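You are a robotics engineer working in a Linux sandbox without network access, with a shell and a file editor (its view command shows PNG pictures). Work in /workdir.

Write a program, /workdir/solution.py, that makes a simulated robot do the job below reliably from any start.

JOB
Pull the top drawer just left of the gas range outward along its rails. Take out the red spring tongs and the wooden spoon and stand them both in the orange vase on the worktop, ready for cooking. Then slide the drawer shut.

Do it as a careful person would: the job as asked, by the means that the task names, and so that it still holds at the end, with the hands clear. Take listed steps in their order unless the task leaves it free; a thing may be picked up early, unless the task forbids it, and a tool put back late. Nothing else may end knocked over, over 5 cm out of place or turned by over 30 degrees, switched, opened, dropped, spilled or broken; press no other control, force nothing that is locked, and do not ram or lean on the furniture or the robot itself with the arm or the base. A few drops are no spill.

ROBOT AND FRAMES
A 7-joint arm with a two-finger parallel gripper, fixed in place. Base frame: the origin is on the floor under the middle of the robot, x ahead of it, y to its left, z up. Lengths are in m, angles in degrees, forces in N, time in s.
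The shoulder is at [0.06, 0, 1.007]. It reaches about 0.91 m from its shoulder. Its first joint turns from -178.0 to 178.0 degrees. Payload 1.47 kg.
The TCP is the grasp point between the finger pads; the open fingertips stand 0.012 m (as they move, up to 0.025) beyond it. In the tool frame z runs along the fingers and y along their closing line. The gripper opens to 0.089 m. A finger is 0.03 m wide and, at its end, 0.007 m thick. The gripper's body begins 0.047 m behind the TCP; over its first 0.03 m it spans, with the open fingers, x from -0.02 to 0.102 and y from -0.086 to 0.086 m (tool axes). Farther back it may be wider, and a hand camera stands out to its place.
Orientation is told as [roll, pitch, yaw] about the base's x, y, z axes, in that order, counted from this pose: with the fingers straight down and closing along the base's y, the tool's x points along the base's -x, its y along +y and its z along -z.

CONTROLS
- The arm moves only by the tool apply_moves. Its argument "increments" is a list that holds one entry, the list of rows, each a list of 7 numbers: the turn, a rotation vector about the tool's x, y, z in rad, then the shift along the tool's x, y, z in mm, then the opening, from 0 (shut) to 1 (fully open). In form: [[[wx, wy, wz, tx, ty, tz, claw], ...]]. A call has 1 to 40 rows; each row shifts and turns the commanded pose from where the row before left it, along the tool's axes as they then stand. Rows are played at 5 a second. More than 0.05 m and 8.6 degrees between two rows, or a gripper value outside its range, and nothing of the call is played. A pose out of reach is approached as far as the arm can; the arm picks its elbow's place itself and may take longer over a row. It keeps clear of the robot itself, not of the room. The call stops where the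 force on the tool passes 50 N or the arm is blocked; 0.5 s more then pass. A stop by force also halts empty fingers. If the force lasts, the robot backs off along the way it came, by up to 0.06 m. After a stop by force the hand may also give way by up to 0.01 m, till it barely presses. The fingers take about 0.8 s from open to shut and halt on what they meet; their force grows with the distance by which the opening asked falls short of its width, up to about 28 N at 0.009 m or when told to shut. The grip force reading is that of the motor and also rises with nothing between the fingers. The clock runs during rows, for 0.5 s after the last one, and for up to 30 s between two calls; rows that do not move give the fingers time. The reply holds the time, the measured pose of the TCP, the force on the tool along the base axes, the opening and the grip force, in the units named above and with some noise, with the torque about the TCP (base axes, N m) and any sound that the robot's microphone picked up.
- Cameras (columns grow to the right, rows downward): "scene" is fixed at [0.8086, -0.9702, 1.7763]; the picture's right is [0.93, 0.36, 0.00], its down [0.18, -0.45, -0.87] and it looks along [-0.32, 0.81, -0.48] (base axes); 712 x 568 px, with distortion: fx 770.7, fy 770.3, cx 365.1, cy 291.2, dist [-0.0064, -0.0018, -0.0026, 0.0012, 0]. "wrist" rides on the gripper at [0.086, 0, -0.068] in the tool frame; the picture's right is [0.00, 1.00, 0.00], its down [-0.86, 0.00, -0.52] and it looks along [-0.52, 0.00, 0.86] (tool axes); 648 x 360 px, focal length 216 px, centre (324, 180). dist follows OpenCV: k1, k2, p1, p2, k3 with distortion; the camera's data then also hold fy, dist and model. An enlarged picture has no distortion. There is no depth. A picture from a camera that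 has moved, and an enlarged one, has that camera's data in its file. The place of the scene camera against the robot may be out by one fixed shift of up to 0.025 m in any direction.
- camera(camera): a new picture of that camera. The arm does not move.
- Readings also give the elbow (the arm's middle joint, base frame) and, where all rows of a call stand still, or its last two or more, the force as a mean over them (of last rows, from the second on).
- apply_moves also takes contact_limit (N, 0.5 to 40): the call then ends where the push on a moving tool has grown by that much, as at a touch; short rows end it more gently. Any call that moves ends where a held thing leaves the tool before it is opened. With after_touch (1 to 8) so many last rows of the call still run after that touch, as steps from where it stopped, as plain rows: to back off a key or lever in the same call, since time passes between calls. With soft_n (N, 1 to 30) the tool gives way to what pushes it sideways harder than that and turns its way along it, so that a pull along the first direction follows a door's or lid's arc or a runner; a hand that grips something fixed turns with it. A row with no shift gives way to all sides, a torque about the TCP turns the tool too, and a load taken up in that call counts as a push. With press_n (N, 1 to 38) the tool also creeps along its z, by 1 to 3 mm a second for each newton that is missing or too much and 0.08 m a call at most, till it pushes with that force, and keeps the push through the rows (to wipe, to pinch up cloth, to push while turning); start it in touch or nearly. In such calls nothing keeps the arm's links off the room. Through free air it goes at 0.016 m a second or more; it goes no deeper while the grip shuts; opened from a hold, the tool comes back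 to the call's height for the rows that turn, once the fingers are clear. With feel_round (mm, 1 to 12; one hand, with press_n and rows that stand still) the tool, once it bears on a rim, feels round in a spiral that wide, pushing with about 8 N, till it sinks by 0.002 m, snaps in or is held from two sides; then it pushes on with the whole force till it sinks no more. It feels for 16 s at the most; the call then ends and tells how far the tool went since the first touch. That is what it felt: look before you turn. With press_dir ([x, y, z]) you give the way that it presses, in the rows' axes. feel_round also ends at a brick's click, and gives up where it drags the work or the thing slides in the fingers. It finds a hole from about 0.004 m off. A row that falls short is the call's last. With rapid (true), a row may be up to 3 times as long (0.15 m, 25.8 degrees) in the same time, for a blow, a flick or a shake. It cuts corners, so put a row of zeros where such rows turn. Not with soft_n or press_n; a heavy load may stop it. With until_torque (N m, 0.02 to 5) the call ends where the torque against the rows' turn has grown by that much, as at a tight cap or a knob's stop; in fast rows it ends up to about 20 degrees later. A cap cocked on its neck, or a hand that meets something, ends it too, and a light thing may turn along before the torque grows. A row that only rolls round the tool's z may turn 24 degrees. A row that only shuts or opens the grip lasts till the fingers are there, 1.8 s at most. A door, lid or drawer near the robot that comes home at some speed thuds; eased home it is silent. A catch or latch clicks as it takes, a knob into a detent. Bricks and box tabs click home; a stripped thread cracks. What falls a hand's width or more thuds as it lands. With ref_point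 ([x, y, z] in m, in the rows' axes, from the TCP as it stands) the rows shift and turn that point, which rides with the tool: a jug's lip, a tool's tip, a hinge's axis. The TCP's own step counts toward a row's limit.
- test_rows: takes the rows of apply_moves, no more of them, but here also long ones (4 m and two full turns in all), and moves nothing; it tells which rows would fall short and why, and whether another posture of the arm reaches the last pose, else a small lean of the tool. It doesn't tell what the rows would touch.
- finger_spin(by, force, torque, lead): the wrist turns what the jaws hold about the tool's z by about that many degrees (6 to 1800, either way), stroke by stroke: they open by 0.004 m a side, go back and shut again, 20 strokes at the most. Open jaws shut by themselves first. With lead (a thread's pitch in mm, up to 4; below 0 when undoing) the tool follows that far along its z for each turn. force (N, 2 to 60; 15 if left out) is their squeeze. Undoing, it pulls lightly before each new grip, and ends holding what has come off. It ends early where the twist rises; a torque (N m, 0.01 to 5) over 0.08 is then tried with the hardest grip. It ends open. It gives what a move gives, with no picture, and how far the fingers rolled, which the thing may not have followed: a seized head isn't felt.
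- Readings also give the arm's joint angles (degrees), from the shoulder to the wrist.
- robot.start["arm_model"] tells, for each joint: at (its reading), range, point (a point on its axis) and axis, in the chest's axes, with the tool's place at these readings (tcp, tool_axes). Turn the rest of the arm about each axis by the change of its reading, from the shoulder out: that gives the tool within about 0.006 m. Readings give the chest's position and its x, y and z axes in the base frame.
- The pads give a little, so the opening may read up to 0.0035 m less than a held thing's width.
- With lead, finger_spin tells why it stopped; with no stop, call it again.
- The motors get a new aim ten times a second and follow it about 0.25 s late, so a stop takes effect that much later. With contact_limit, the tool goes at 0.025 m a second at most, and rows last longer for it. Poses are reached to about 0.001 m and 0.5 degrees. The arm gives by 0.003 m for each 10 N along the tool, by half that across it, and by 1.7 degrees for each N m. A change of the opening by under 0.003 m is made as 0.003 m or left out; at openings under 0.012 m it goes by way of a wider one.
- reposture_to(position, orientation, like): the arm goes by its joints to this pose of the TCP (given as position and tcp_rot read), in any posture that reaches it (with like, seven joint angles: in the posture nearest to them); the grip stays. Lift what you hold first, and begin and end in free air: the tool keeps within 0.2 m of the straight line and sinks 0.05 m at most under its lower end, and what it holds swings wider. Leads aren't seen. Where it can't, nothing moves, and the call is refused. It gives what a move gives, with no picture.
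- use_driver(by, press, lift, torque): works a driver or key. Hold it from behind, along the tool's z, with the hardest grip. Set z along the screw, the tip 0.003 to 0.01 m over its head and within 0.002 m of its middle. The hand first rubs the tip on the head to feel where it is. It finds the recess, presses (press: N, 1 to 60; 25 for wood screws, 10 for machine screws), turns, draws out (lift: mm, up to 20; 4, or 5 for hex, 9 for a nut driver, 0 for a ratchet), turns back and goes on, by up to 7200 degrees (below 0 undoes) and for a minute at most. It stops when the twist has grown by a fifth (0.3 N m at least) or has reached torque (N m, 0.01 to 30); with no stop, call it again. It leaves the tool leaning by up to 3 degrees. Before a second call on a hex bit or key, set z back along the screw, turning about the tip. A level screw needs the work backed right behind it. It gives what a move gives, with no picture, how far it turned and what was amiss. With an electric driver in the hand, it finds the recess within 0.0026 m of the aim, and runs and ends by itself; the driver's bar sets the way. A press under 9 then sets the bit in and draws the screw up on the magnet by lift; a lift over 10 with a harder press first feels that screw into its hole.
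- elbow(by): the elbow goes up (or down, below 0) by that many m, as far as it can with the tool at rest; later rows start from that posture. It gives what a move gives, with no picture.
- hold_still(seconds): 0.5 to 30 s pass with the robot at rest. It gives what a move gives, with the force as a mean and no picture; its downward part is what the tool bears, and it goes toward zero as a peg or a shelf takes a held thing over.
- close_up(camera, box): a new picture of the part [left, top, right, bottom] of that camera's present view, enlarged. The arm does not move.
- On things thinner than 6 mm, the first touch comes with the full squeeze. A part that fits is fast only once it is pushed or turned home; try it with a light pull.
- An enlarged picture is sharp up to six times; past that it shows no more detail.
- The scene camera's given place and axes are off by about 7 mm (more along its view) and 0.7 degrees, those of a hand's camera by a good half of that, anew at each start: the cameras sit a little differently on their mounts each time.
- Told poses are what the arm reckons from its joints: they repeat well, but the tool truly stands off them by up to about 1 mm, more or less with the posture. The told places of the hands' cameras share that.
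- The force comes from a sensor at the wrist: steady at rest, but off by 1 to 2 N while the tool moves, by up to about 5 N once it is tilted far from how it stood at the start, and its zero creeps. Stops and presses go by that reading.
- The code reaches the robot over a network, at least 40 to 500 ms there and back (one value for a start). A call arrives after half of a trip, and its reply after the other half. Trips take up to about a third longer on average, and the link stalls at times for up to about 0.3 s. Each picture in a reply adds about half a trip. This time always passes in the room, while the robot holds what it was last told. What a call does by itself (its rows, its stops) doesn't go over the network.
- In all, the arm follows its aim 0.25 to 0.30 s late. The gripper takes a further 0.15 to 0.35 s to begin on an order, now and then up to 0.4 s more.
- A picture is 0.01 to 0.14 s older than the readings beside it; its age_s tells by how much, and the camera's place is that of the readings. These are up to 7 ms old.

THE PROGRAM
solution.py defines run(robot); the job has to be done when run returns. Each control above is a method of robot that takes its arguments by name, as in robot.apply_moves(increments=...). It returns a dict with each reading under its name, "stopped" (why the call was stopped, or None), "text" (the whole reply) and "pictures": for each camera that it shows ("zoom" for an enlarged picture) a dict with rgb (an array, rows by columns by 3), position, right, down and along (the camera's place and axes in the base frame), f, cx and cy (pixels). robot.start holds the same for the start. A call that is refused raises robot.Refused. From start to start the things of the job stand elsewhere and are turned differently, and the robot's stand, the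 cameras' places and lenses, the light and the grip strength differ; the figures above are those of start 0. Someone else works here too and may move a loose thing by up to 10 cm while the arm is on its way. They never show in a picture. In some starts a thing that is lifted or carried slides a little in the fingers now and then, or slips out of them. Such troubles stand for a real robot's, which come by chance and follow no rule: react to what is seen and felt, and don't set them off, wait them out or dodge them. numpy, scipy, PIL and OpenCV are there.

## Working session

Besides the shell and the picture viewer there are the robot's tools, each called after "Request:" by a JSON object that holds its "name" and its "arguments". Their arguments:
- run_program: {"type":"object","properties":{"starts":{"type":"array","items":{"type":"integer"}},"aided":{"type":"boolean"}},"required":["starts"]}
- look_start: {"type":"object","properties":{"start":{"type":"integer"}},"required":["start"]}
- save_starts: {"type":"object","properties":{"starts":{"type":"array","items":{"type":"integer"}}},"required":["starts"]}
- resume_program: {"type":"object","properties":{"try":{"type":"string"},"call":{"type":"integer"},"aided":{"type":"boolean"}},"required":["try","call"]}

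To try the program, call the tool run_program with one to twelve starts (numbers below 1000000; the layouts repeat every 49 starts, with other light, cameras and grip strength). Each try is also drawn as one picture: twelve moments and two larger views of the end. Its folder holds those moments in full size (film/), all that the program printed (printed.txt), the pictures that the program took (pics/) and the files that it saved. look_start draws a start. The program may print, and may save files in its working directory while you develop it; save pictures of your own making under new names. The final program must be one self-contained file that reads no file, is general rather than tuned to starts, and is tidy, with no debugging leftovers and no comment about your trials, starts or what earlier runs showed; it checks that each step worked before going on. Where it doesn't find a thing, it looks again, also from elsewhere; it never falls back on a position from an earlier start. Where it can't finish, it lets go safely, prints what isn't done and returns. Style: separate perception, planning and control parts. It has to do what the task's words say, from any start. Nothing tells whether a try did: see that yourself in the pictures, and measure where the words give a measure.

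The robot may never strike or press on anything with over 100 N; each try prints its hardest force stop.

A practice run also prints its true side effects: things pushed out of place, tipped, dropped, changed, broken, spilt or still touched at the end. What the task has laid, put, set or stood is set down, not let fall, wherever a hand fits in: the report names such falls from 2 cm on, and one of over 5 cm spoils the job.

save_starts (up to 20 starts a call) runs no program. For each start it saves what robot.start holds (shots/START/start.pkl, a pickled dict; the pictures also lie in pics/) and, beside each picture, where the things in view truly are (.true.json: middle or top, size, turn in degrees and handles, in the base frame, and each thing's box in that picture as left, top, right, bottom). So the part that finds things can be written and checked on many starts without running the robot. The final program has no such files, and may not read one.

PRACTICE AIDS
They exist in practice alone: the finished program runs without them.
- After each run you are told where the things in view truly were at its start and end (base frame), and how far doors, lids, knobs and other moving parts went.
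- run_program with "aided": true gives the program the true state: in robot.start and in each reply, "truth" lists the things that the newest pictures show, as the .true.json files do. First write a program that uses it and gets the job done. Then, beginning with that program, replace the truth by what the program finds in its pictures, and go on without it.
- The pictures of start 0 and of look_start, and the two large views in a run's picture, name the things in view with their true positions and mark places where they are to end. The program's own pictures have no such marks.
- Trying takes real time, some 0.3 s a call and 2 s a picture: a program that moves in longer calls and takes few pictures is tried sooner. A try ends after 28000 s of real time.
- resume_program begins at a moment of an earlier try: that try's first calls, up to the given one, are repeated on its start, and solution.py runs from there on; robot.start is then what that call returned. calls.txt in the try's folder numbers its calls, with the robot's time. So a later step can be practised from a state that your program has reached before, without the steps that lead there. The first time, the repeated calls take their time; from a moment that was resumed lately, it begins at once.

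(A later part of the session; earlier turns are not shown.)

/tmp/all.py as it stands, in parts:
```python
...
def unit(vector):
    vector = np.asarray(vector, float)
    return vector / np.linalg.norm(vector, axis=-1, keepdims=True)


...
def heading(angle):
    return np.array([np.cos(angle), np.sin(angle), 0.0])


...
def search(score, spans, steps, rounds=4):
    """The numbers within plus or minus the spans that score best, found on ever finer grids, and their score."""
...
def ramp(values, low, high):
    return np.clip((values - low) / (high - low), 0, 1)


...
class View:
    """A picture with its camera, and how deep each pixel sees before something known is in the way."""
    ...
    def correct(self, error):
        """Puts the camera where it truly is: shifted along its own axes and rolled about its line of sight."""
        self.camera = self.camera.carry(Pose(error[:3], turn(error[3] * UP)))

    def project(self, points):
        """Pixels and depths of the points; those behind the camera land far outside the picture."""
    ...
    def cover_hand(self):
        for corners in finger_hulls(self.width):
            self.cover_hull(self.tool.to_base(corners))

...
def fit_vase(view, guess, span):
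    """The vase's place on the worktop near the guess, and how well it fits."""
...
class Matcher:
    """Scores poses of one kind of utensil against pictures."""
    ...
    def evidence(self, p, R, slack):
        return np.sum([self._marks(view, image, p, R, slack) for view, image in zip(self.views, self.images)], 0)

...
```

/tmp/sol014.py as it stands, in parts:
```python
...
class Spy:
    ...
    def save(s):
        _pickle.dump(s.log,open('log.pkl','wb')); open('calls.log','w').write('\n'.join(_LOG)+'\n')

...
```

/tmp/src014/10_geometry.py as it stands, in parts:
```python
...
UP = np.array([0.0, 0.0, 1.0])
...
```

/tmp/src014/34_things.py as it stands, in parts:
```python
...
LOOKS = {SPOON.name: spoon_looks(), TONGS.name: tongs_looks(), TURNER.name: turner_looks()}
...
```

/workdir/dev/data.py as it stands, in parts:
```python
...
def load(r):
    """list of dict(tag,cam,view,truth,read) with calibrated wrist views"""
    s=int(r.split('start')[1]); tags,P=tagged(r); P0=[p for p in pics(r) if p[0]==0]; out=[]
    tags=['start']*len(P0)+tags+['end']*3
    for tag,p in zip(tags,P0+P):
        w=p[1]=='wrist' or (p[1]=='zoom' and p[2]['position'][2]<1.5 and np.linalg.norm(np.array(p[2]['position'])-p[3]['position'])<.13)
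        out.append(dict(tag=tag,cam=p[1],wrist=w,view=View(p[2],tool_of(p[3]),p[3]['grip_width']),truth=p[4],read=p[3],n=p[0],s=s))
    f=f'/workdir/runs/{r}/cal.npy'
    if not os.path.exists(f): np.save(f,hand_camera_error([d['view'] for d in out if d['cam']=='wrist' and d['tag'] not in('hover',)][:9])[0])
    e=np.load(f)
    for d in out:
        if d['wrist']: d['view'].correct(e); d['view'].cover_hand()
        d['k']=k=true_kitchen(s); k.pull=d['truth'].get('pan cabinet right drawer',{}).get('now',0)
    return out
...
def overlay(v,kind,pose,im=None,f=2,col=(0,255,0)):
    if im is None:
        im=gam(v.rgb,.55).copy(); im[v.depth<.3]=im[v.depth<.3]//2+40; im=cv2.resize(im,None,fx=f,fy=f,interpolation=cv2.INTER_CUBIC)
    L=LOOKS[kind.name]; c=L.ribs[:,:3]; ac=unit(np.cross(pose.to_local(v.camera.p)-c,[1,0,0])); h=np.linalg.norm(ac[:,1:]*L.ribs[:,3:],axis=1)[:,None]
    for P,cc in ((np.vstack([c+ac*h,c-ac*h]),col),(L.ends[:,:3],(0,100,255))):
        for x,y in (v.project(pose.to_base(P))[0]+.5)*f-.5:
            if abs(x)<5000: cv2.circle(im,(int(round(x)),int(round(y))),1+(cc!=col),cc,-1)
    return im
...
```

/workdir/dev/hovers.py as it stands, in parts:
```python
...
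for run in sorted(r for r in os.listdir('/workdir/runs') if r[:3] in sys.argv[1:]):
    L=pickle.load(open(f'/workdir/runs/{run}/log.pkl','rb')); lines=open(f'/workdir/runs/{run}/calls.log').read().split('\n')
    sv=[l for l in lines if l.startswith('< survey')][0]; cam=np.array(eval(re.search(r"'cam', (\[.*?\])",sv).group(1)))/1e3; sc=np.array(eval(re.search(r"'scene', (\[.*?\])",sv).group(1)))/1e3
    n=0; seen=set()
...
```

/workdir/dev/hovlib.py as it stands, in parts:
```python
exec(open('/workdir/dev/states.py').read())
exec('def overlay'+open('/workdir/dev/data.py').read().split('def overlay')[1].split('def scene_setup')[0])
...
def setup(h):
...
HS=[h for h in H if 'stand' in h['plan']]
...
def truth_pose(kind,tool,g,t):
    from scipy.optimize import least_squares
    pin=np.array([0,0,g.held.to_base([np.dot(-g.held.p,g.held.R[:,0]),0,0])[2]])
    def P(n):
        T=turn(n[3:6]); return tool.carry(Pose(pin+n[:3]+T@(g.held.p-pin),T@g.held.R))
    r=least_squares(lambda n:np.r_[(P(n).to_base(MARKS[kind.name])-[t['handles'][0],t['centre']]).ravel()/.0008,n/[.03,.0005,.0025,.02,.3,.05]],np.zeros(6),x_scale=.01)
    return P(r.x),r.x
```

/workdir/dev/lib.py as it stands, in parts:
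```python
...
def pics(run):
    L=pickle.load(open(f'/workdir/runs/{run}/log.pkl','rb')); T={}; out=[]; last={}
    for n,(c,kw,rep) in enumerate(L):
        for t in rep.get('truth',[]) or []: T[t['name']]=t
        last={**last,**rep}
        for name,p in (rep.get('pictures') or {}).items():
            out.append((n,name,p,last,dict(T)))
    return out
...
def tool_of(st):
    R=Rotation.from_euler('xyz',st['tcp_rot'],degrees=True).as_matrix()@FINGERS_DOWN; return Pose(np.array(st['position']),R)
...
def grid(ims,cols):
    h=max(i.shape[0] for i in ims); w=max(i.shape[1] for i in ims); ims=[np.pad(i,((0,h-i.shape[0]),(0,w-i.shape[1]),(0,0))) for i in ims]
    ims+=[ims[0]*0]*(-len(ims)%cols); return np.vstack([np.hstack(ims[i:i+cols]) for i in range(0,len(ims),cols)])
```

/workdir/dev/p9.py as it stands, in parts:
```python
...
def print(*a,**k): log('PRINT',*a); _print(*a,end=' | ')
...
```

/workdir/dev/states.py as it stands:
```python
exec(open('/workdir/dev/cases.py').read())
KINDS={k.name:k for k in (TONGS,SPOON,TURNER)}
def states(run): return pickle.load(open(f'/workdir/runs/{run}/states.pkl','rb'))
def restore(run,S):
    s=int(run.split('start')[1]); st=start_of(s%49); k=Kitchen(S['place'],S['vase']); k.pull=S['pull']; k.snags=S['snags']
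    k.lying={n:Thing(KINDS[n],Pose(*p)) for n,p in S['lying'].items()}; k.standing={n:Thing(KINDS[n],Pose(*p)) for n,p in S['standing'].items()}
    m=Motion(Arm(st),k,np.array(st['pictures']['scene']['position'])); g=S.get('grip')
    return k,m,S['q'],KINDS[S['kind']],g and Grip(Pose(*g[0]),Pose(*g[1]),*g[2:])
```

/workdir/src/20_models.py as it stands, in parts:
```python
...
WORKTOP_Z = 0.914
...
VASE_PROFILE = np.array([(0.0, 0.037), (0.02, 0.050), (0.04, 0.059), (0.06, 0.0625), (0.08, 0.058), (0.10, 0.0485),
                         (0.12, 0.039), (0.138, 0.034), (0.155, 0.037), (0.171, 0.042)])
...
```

```bash
cd /workdir && for s in 57 59 60 61 64 65 68 70 71 72 76 77; do echo "$s $(grep -h '^< survey' runs/014_start$s/calls.log | cut -c1-170)"; grep -h '^< track_vase' runs/014_start$s/calls.log | sed 's/< track_vase//; s/np.float64//g' | tr -d '\n' | cut -c1-420; echo; done; sed -n 1,30p runs/014_start76/calls.log | cut -c1-200
```

```text
57 < survey ('kitchen err', [-2, 0], np.float64(0.17), 'vase', [0, 1], 'cam', [0, -3, -4, 2], 'scene', [-16, 9, 3])
 ((0.0), [0, 1]) ((0.0), [0, 1]) ((0.001), [0, 1]) ((0.001), [0, 1]) ((0.001), [0, 1]) ((0.001), [0, 1]) (None, [0, 1]) ((0.0), [0, 1]) ((0.001), [0, 1]) ((0.001), [0, 1])

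59 < survey ('kitchen err', [-2, 1], np.float64(-0.05), 'vase', [2, 0], 'cam', [2, 0, 4, -1], 'scene', [-8, -12, 5])
 ((0.003), [2, 0]) ((0.072), [4, -1]) ((0.0), [4, -1]) ((0.0), [4, -1]) ((0.001), [4, -1]) ((0.002), [4, -1]) ((0.0), [4, 0]) ((0.0), [4, 0]) ((0.0), [4, 0]) ((0.0), [4, 0])

60 < survey ('kitchen err', [-1, -2], np.float64(0.11), 'vase', [1, -1], 'cam', [-5, -1, 6, -4], 'scene', [7, -16, 4])
 ((0.001), [1, -1]) ((0.001), [1, -1]) ((0.001), [1, -1]) ((0.001), [1, -1]) ((0.003), [1, -1]) ((0.003), [1, -1]) ((0.001), [1, -1]) ((0.001), [1, -1]) ((0.001), [1, -1])

61 < survey ('kitchen err', [1, -2], np.float64(0.0), 'vase', [-1, 0], 'cam', [-1, -1, -2, -6], 'scene', [4, -3, 7])
 ((0.002), [-1, 0]) ((0.001), [-1, 0]) ((0.003), [-1, 0]) ((0.003), [-1, 0]) ((0.002), [-1, 0]) ((0.003), [-1, 0]) ((0.003), [-1, 0]) ((0.003), [-1, 0]) ((0.004), [-6, -1])

64 < survey ('kitchen err', [0, 4], np.float64(-0.24), 'vase', [0, -2], 'cam', [2, -4, 5, 4], 'scene', [7, -21, 4])
 ((0.001), [0, -2]) ((0.001), [0, -2]) ((0.001), [0, -2]) ((0.001), [0, -2]) ((0.001), [0, -2]) ((0.001), [0, -2]) ((0.001), [0, -2]) ((0.001), [0, -1]) ((0.001), [0, -1]) ((0.001), [0, -1]) ((0.0), [0, -1]) ((0.001), [0, -1]) ((0.001), [0, -1]) ((0.001), [0, -1]) ((0.001), [0, -1]) ((0.001), [0, -1]) ((0.001), [0, -1]) ((0.002), [0, -1])

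65 < survey ('kitchen err', [0, -2], np.float64(0.08), 'vase', [2, -1], 'cam', [1, -2, -3, 2], 'scene', [-18, 15, -9])
 ((0.002), [2, -1]) ((0.002), [2, -1]) ((0.002), [2, -1]) ((0.001), [2, -1]) ((0.001), [2, -1]) ((0.001), [2, -1]) ((0.001), [2, -1])

68 < survey ('kitchen err', [-1, 0], np.float64(-0.15), 'vase', [2, -1], 'cam', [0, 1, -4, 3], 'scene', [-10, 1, -6])
 ((0.001), [2, -1]) ((0.002), [2, -1]) ((0.002), [2, -1]) ((0.002), [2, -1]) ((0.001), [2, -1]) ((0.001), [2, -1]) ((0.001), [2, -1]) ((0.001), [2, -1])

70 < survey ('kitchen err', [0, 1], np.float64(-0.18), 'vase', [0, 1], 'cam', [-3, -2, 6, 11], 'scene', [-14, -3, 1])
 ((0.002), [0, 1]) ((0.001), [0, 1]) ((0.001), [0, 1]) ((0.001), [0, 1]) ((0.003), [0, 1]) ((0.003), [0, 1]) ((0.002), [0, 1]) ((0.003), [0, 1])

71 < survey ('kitchen err', [-2, 2], np.float64(0.08), 'vase', [2, 0], 'cam', [1, -5, -1, -4], 'scene', [3, -31, -11])
 ((0.001), [2, 0]) ((0.001), [2, 0]) ((0.001), [2, 0]) ((0.001), [2, 0]) ((0.001), [2, 0]) ((0.001), [2, 0]) ((0.001), [2, 0]) ((0.001), [2, 0]) ((0.001), [2, 0]) ((0.001), [2, 0]) ((0.001), [2, 1]) ((0.001), [2, 1]) ((0.001), [2, 1]) ((0.001), [2, 1]) ((0.001), [2, 1]) ((0.001), [2, 1])

72 < survey ('kitchen err', [0, 4], np.float64(-0.15), 'vase', [1, 1], 'cam', [-3, -2, 10, -3], 'scene', [16, 7, -1])
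 ((0.002), [1, 1]) ((0.0), [1, 1]) ((0.002), [1, 1]) ((0.002), [1, 1]) ((0.001), [1, 1]) ((0.001), [1, 1]) ((0.0), [1, 1]) ((0.002), [1, 1]) ((0.002), [1, 1]) ((0.002), [1, 1]) ((0.002), [1, 1]) ((0.002), [1, 1]) ((0.001), [1, 1]) ((0.002), [1, 1]) (None, [1, 1]) ((0.002), [1, 1]) ((0.001), [1, 1]) ((0.001), [1, 1])

76 < survey ('kitchen err', [0, -2], np.float64(0.42), 'vase', [-4, -3], 'cam', [-4, -2, 0, 4], 'scene', [-27, 2, 21])
 ((0.001), [-4, -3]) ((0.0), [-4, -3]) ((0.0), [-4, -3]) ((0.001), [-4, -3]) ((0.001), [-4, -3]) ((0.001), [-4, -3]) (None, [-4, -3]) (None, [-4, -3]) ((0.004), [-2, -6]) ((0.005), [-5, -3]) ((0.001), [-5, -3]) ((0.002), [-5, -3]) ((0.0), [-5, -3]) ((0.003), [-5, -3]) (None, [-5, -3]) ((0.001), [-5, -3]) ((0.001), [-5, -3]) ((0.001), [-5, -3]) ((0.0), [-5, -3]) (None, [-5, -3]) ((0.002), [-5, -3]) ((0.0), [-5, -3]) (

77 < survey ('kitchen err', [-1, -1], np.float64(0.04), 'vase', [1, 1], 'cam', [-3, -5, -4, -2], 'scene', [-6, 3, 0])
 ((0.001), [1, 1]) ((0.001), [1, 1]) ((0.002), [1, 1]) ((0.002), [1, 1]) ((0.001), [1, 1]) ((0.001), [1, 1]) ((0.001), [1, 1]) ((0.002), [1, 1])

> survey
  #3 repos t4  [0.4685, 0.4148, 1.217] F [-0.3, -0.2, -0.4] w 0.0888 q [55, 10, -23, 73, 31, 81, -58] dq3   
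  #6 repos t6  [0.4562, 0.4895, 1.1472] F [0.3, 0.2, -0.1] w 0.0888 q [56, 18, -15, 72, 22, 74, -19] dq1   
  #9 repos t10  [0.3772, 0.4991, 1.1279] F [0.3, 0.1, 0.1] w 0.0888 q [62, 11, -2, 82, -9, 73, 36] dq0   
  #10 repos t11  [0.2969, 0.525, 1.164] F [-0.1, 0.0, 0.1] w 0.0888 q [77, 4, 2, 91, -40, 71, 91] dq8   
< survey ('kitchen err', [0, -2], np.float64(0.42), 'vase', [-4, -3], 'cam', [-4, -2, 0, 4], 'scene', [-27, 2, 21])
> slide_once
  #13 apply t15  [0.2977, 0.5256, 1.164] F [0.1, -0.1, -0.1] w 0.0356 q [77, 4, 2, 91, -40, 71, 91]    
  #14 repos t17  [0.4935, 0.4373, 0.9654] F [0.0, -0.2, 0.0] w 0.0356 q [47, 10, -2, 120, -23, 16, 73] dq0   
  #15 repos t18  [0.5213, 0.3967, 0.9424] F [-0.1, -0.5, -0.2] w 0.0356 q [42, 11, -2, 125, -19, 6, 70] dq1   
  #16 repos t19  [0.5197, 0.3901, 0.9305] F [0.1, 0.1, -0.1] w 0.0356 q [42, 11, -3, 128, -20, 3, 70] dq2   
  #17 repos t21  [0.4209, 0.3865, 0.8446] F [-0.1, -0.2, -0.1] w 0.0356 q [25, 19, 9, 144, -38, -30, 80] dq2   
  #18 apply t22  [0.4344, 0.4111, 0.8158] F [0.0, 0.1, -0.3] w 0.0356 q [29, 27, 8, 138, -31, -31, 75]    
  #19 apply t24  [0.445, 0.4308, 0.7958] F [-0.1, -0.2, -0.1] w 0.0356 q [30, 33, 8, 133, -29, -31, 74]  {'contact_limit': 8}  
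  #20 apply t26  [0.445, 0.4317, 0.7965] F [0.5, 2.6, 1.9] w 0.0116 q [30, 33, 8, 133, -29, -31, 74]    
  #21 apply t31  [0.4459, 0.0425, 0.7966] F [2.6, 10.6, -0.1] w 0.0116 q [-14, 32, -15, 136, -100, -55, 86]    
  #22 apply t33  [0.4458, 0.0425, 0.7965] F [-0.1, -0.1, -0.3] w 0.0352 q [-14, 32, -15, 136, -100, -55, 86]    
  #23 apply t35  [0.424, -0.0084, 0.8464] F [0.0, 0.0, -0.2] w 0.0352 q [-17, 24, -22, 135, -112, -60, 93]    
< slide_once goal 0.390 pull 0.385
> track_vase
< track_vase (np.float64(0.001), [-4, -3])
  #25 apply t37  [0.4241, -0.008, 0.8461] F [0.0, -0.1, -0.2] w 0.0884 q [-17, 24, -22, 135, -112, -60, 93]    
> look_over
  #26 repos t38  [0.489, 0.0054, 0.8629] F [0.0, -0.1, -0.1] w 0.0884 q [-12, 18, -18, 136, -102, -48, 85] dq2   
  #27 repos t39  [0.5597, 0.056, 0.9235] F [0.1, 0.0, -0.2] w 0.0884 q [8, 4, -21, 140, -81, -24, 69] dq3   
  #28 repos t41  [0.3958, 0.2205, 0.9446] F [0.2, -0.1, -0.2] w 0.0884 q [64, -30, -33, 153, -23, 33, 19] dq3   
< look_over ('FOUND', ['floor', 'pull 0.390 true 0.389', 'ton [3, -5, 3] tilt0 at [-0.24, -0.1, 0.04, -0.12]', 'woo [3, -1, 1] tilt0 at [-0.3, 0.02, 0.0, 0.02]', 'tur [-5, -1, -1] tilt0 at [-0.31, 0.1
> carry_out ('tongs', 'drag L135 t-0 c-1 r0', 'cost 0.7 0.7')
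  #30 apply t46 cpu3 [0.3962, 0.2207, 0.9447] F [0.0, -0.1, -0.2] w 0.024 q [64, -30, -33, 153, -23, 33, 19]    
  #31 repos t48  [0.479, 0.2499, 0.9439] F [-0.1, -0.1, -0.3] w 0.024 q [59, -2, -27, 126, -4, 46, 67] dq5   
```

```bash
cd /workdir && cat > /tmp/t23.py <<'EOF'
exec(open('/workdir/dev/states.py').read())
import re
ims=[]
for s in (76,59,64,72,70,65):
    run='014_start%d'%s; P=pics(run); lines=open(f'/workdir/runs/{run}/calls.log').read().split('\n')
    sv=[l for l in lines if l.startswith('< survey')][0]; cam=np.array(eval(re.search(r"'cam', (\[.*?\])",sv).group(1)))/1e3
    last=int([l for l in lines[lines.index(sv):] if l.startswith('  #')][0].split()[0][1:])
    for n,name,p,rd,T in P:
        if name=='wrist' and 2<n<last and not any(q[0]==n+1 and q[1]=='wrist' for q in P):
            W=View(p,tool_of(rd),rd['grip_width']); W.correct(cam); W.cover_hand(); tv=np.array([*T['vase']['centre'][:2],WORKTOP_Z])
            v,m=fit_vase(W,tv,.03); d=unit((tv-W.camera.p)*[1,1,0])
            print(s,n,'err along %.1f side %.1f'%((v-tv)@d*1e3,(v-tv)@np.cross(UP,d)*1e3),'match %.2f'%m,'dist %.2f h %.2f'%(np.linalg.norm((tv-W.camera.p)[:2]),W.camera.p[2]-WORKTOP_Z),'px',W.project(tv+.08*UP)[0].round())
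            if s in(76,59):
                im=cv2.resize(gam(W.rgb),None,fx=1.5,fy=1.5)
                for h,r in VASE_PROFILE[[0,3,-1]]:
                    for x,y in (W.project(np.array([tv+r*heading(a)+h*UP for a in np.arange(0,6.28,.15)]))[0]+.5)*1.5: cv2.circle(im,(int(x),int(y)),1,(0,255,0),-1)
                ims.append(im)
save('/tmp/v/a.png',grid(ims[:4],2))
EOF
OMP_NUM_THREADS=1 python3 /tmp/t23.py
```

```text
76 5 err along 0.2 side -1.5 match 0.48 dist 0.33 h 0.41 px [199.   1.]
76 8 err along 0.3 side 2.0 match 0.59 dist 0.30 h 0.33 px [145.  97.]
76 12 err along -2.3 side 4.6 match 0.75 dist 0.22 h 0.36 px [204. 251.]
59 6 err along 0.9 side -2.4 match 0.69 dist 0.12 h 0.35 px [264.  47.]
59 9 err along 0.8 side -2.0 match 0.66 dist 0.18 h 0.32 px [243.  39.]
64 6 err along -11.5 side -18.2 match 0.07 dist 0.28 h 0.35 px [293. -82.]
64 9 err along -24.4 side -5.6 match 0.09 dist 0.25 h 0.32 px [ 280. -102.]
64 13 err along -1.2 side -1.5 match 0.79 dist 0.24 h 0.30 px [158. 243.]
72 5 err along 6.5 side -1.2 match 0.52 dist 0.34 h 0.40 px [236.  12.]
72 8 err along 5.1 side -1.4 match 0.61 dist 0.29 h 0.32 px [147.  70.]
72 12 err along 1.0 side -1.3 match 0.77 dist 0.23 h 0.35 px [190. 232.]
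70 6 err along 0.9 side -1.6 match 0.59 dist 0.11 h 0.35 px [290.  35.]
70 9 err along 2.0 side -1.1 match 0.61 dist 0.15 h 0.32 px [269.  41.]
70 12 err along 2.7 side -1.5 match 0.50 dist 0.07 h 0.30 px [279.  35.]
70 15 err along 0.3 side -0.4 match 0.81 dist 0.10 h 0.38 px [250.  98.]
65 6 err along 1.5 side 0.2 match 0.62 dist 0.13 h 0.36 px [265.  47.]
65 9 err along 1.9 side -0.2 match 0.56 dist 0.18 h 0.38 px [281.  31.]
```

View /tmp/v/a.png

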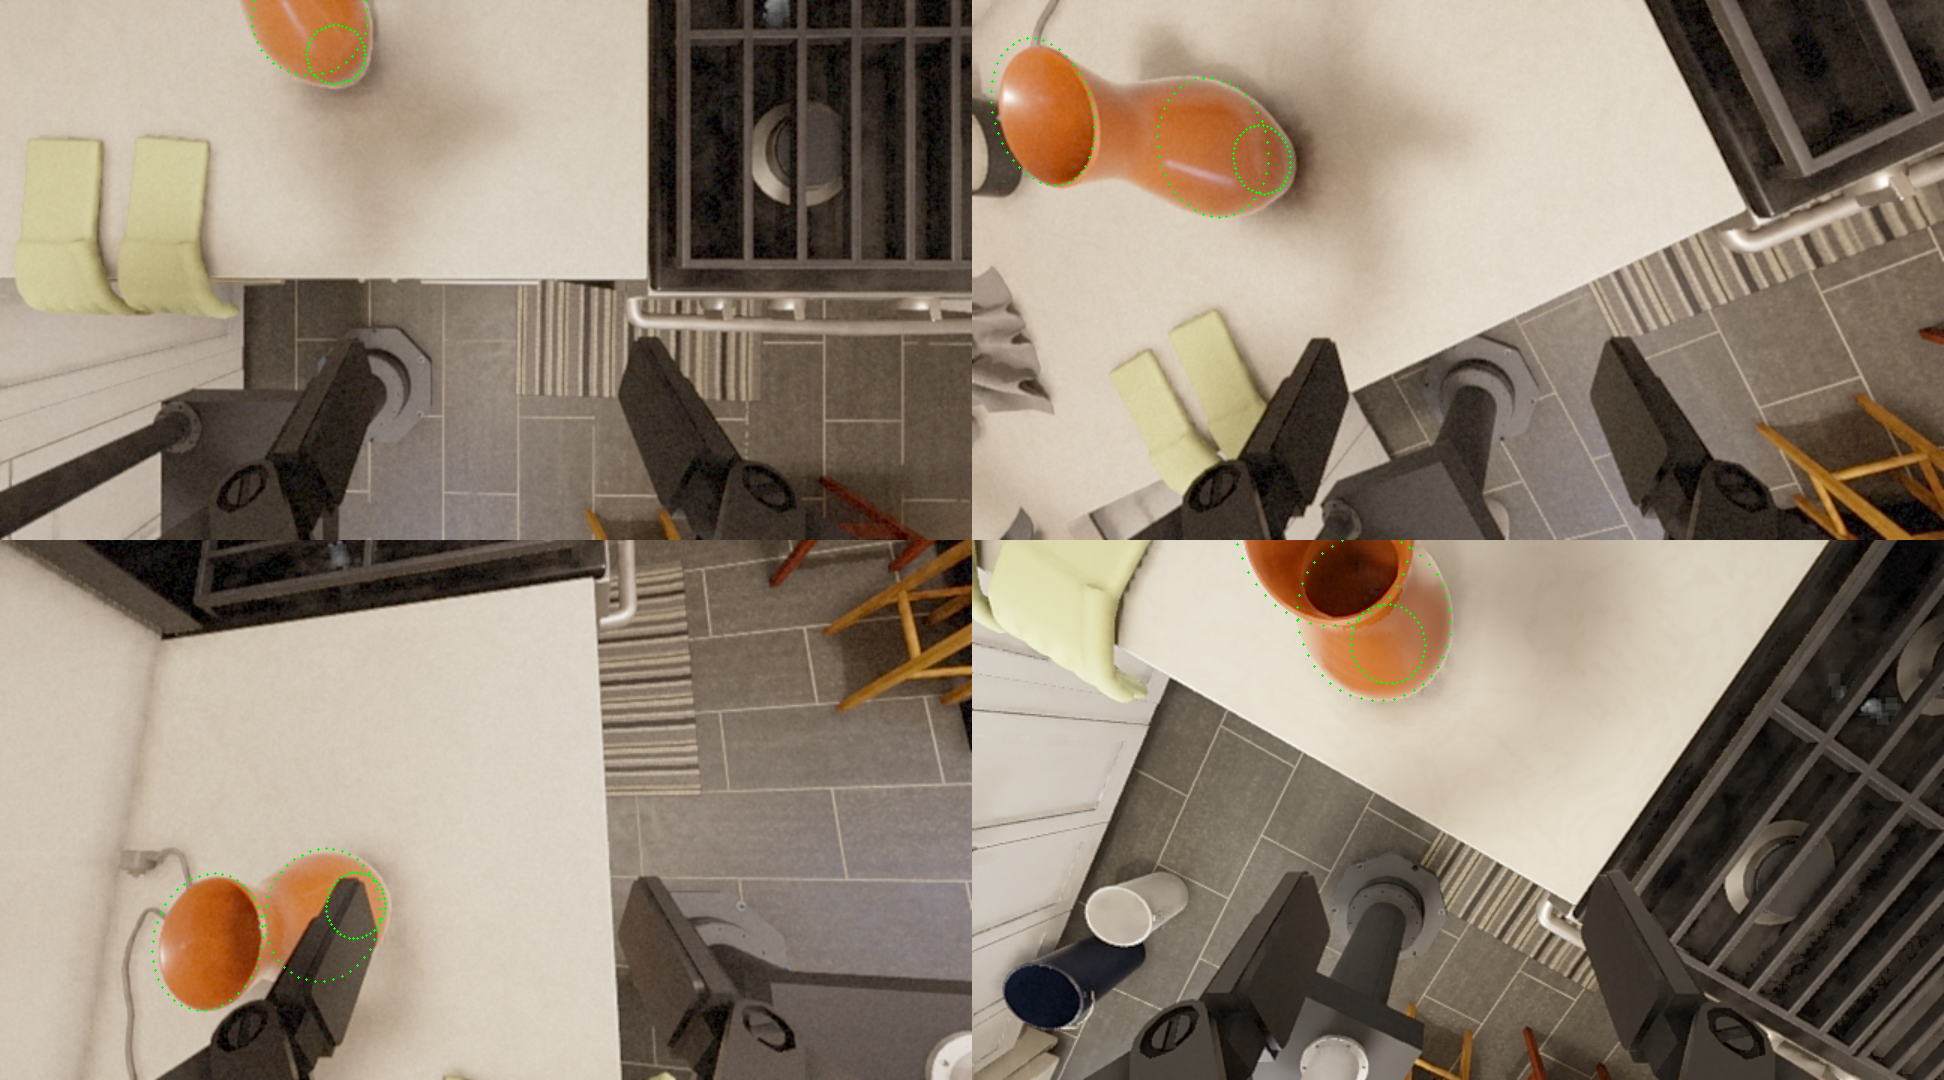

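```bash
cd /workdir && cat > /tmp/t24.py <<'EOF'
exec(open('/workdir/dev/hovlib.py').read())
ims=[]
for i in map(int,sys.argv[1:]):
    h=HS[i]; kind,tool,W,Z,g,vase,t=setup(h); P,n=truth_pose(kind,tool,g,t)
    b=overlay(W,kind,P,None,1)[:,150:-150]; c=LOOKS[kind.name].colour(*W.logs); c=cv2.cvtColor((255*ramp(c,-.2,.8)).astype(np.uint8),cv2.COLOR_GRAY2RGB)[:,150:-150]
    ims+=[np.vstack([b,c])]; print(i,Matcher(kind,[W]).evidence(P.p[None],P.R[None],.003).ravel())
save('/tmp/v/a.png',grid(ims,6))
EOF
OMP_NUM_THREADS=1 python3 /tmp/t24.py 2 13 57 71 73 9
```

```text
2 [7.95498372 8.34024346]
13 [16.13629908 16.19551589]
57 [6.01662802 8.61131527]
71 [15.17152811 15.23889392]
73 [17.17756675 17.32416813]
9 [12.31371161 14.00048124]
```

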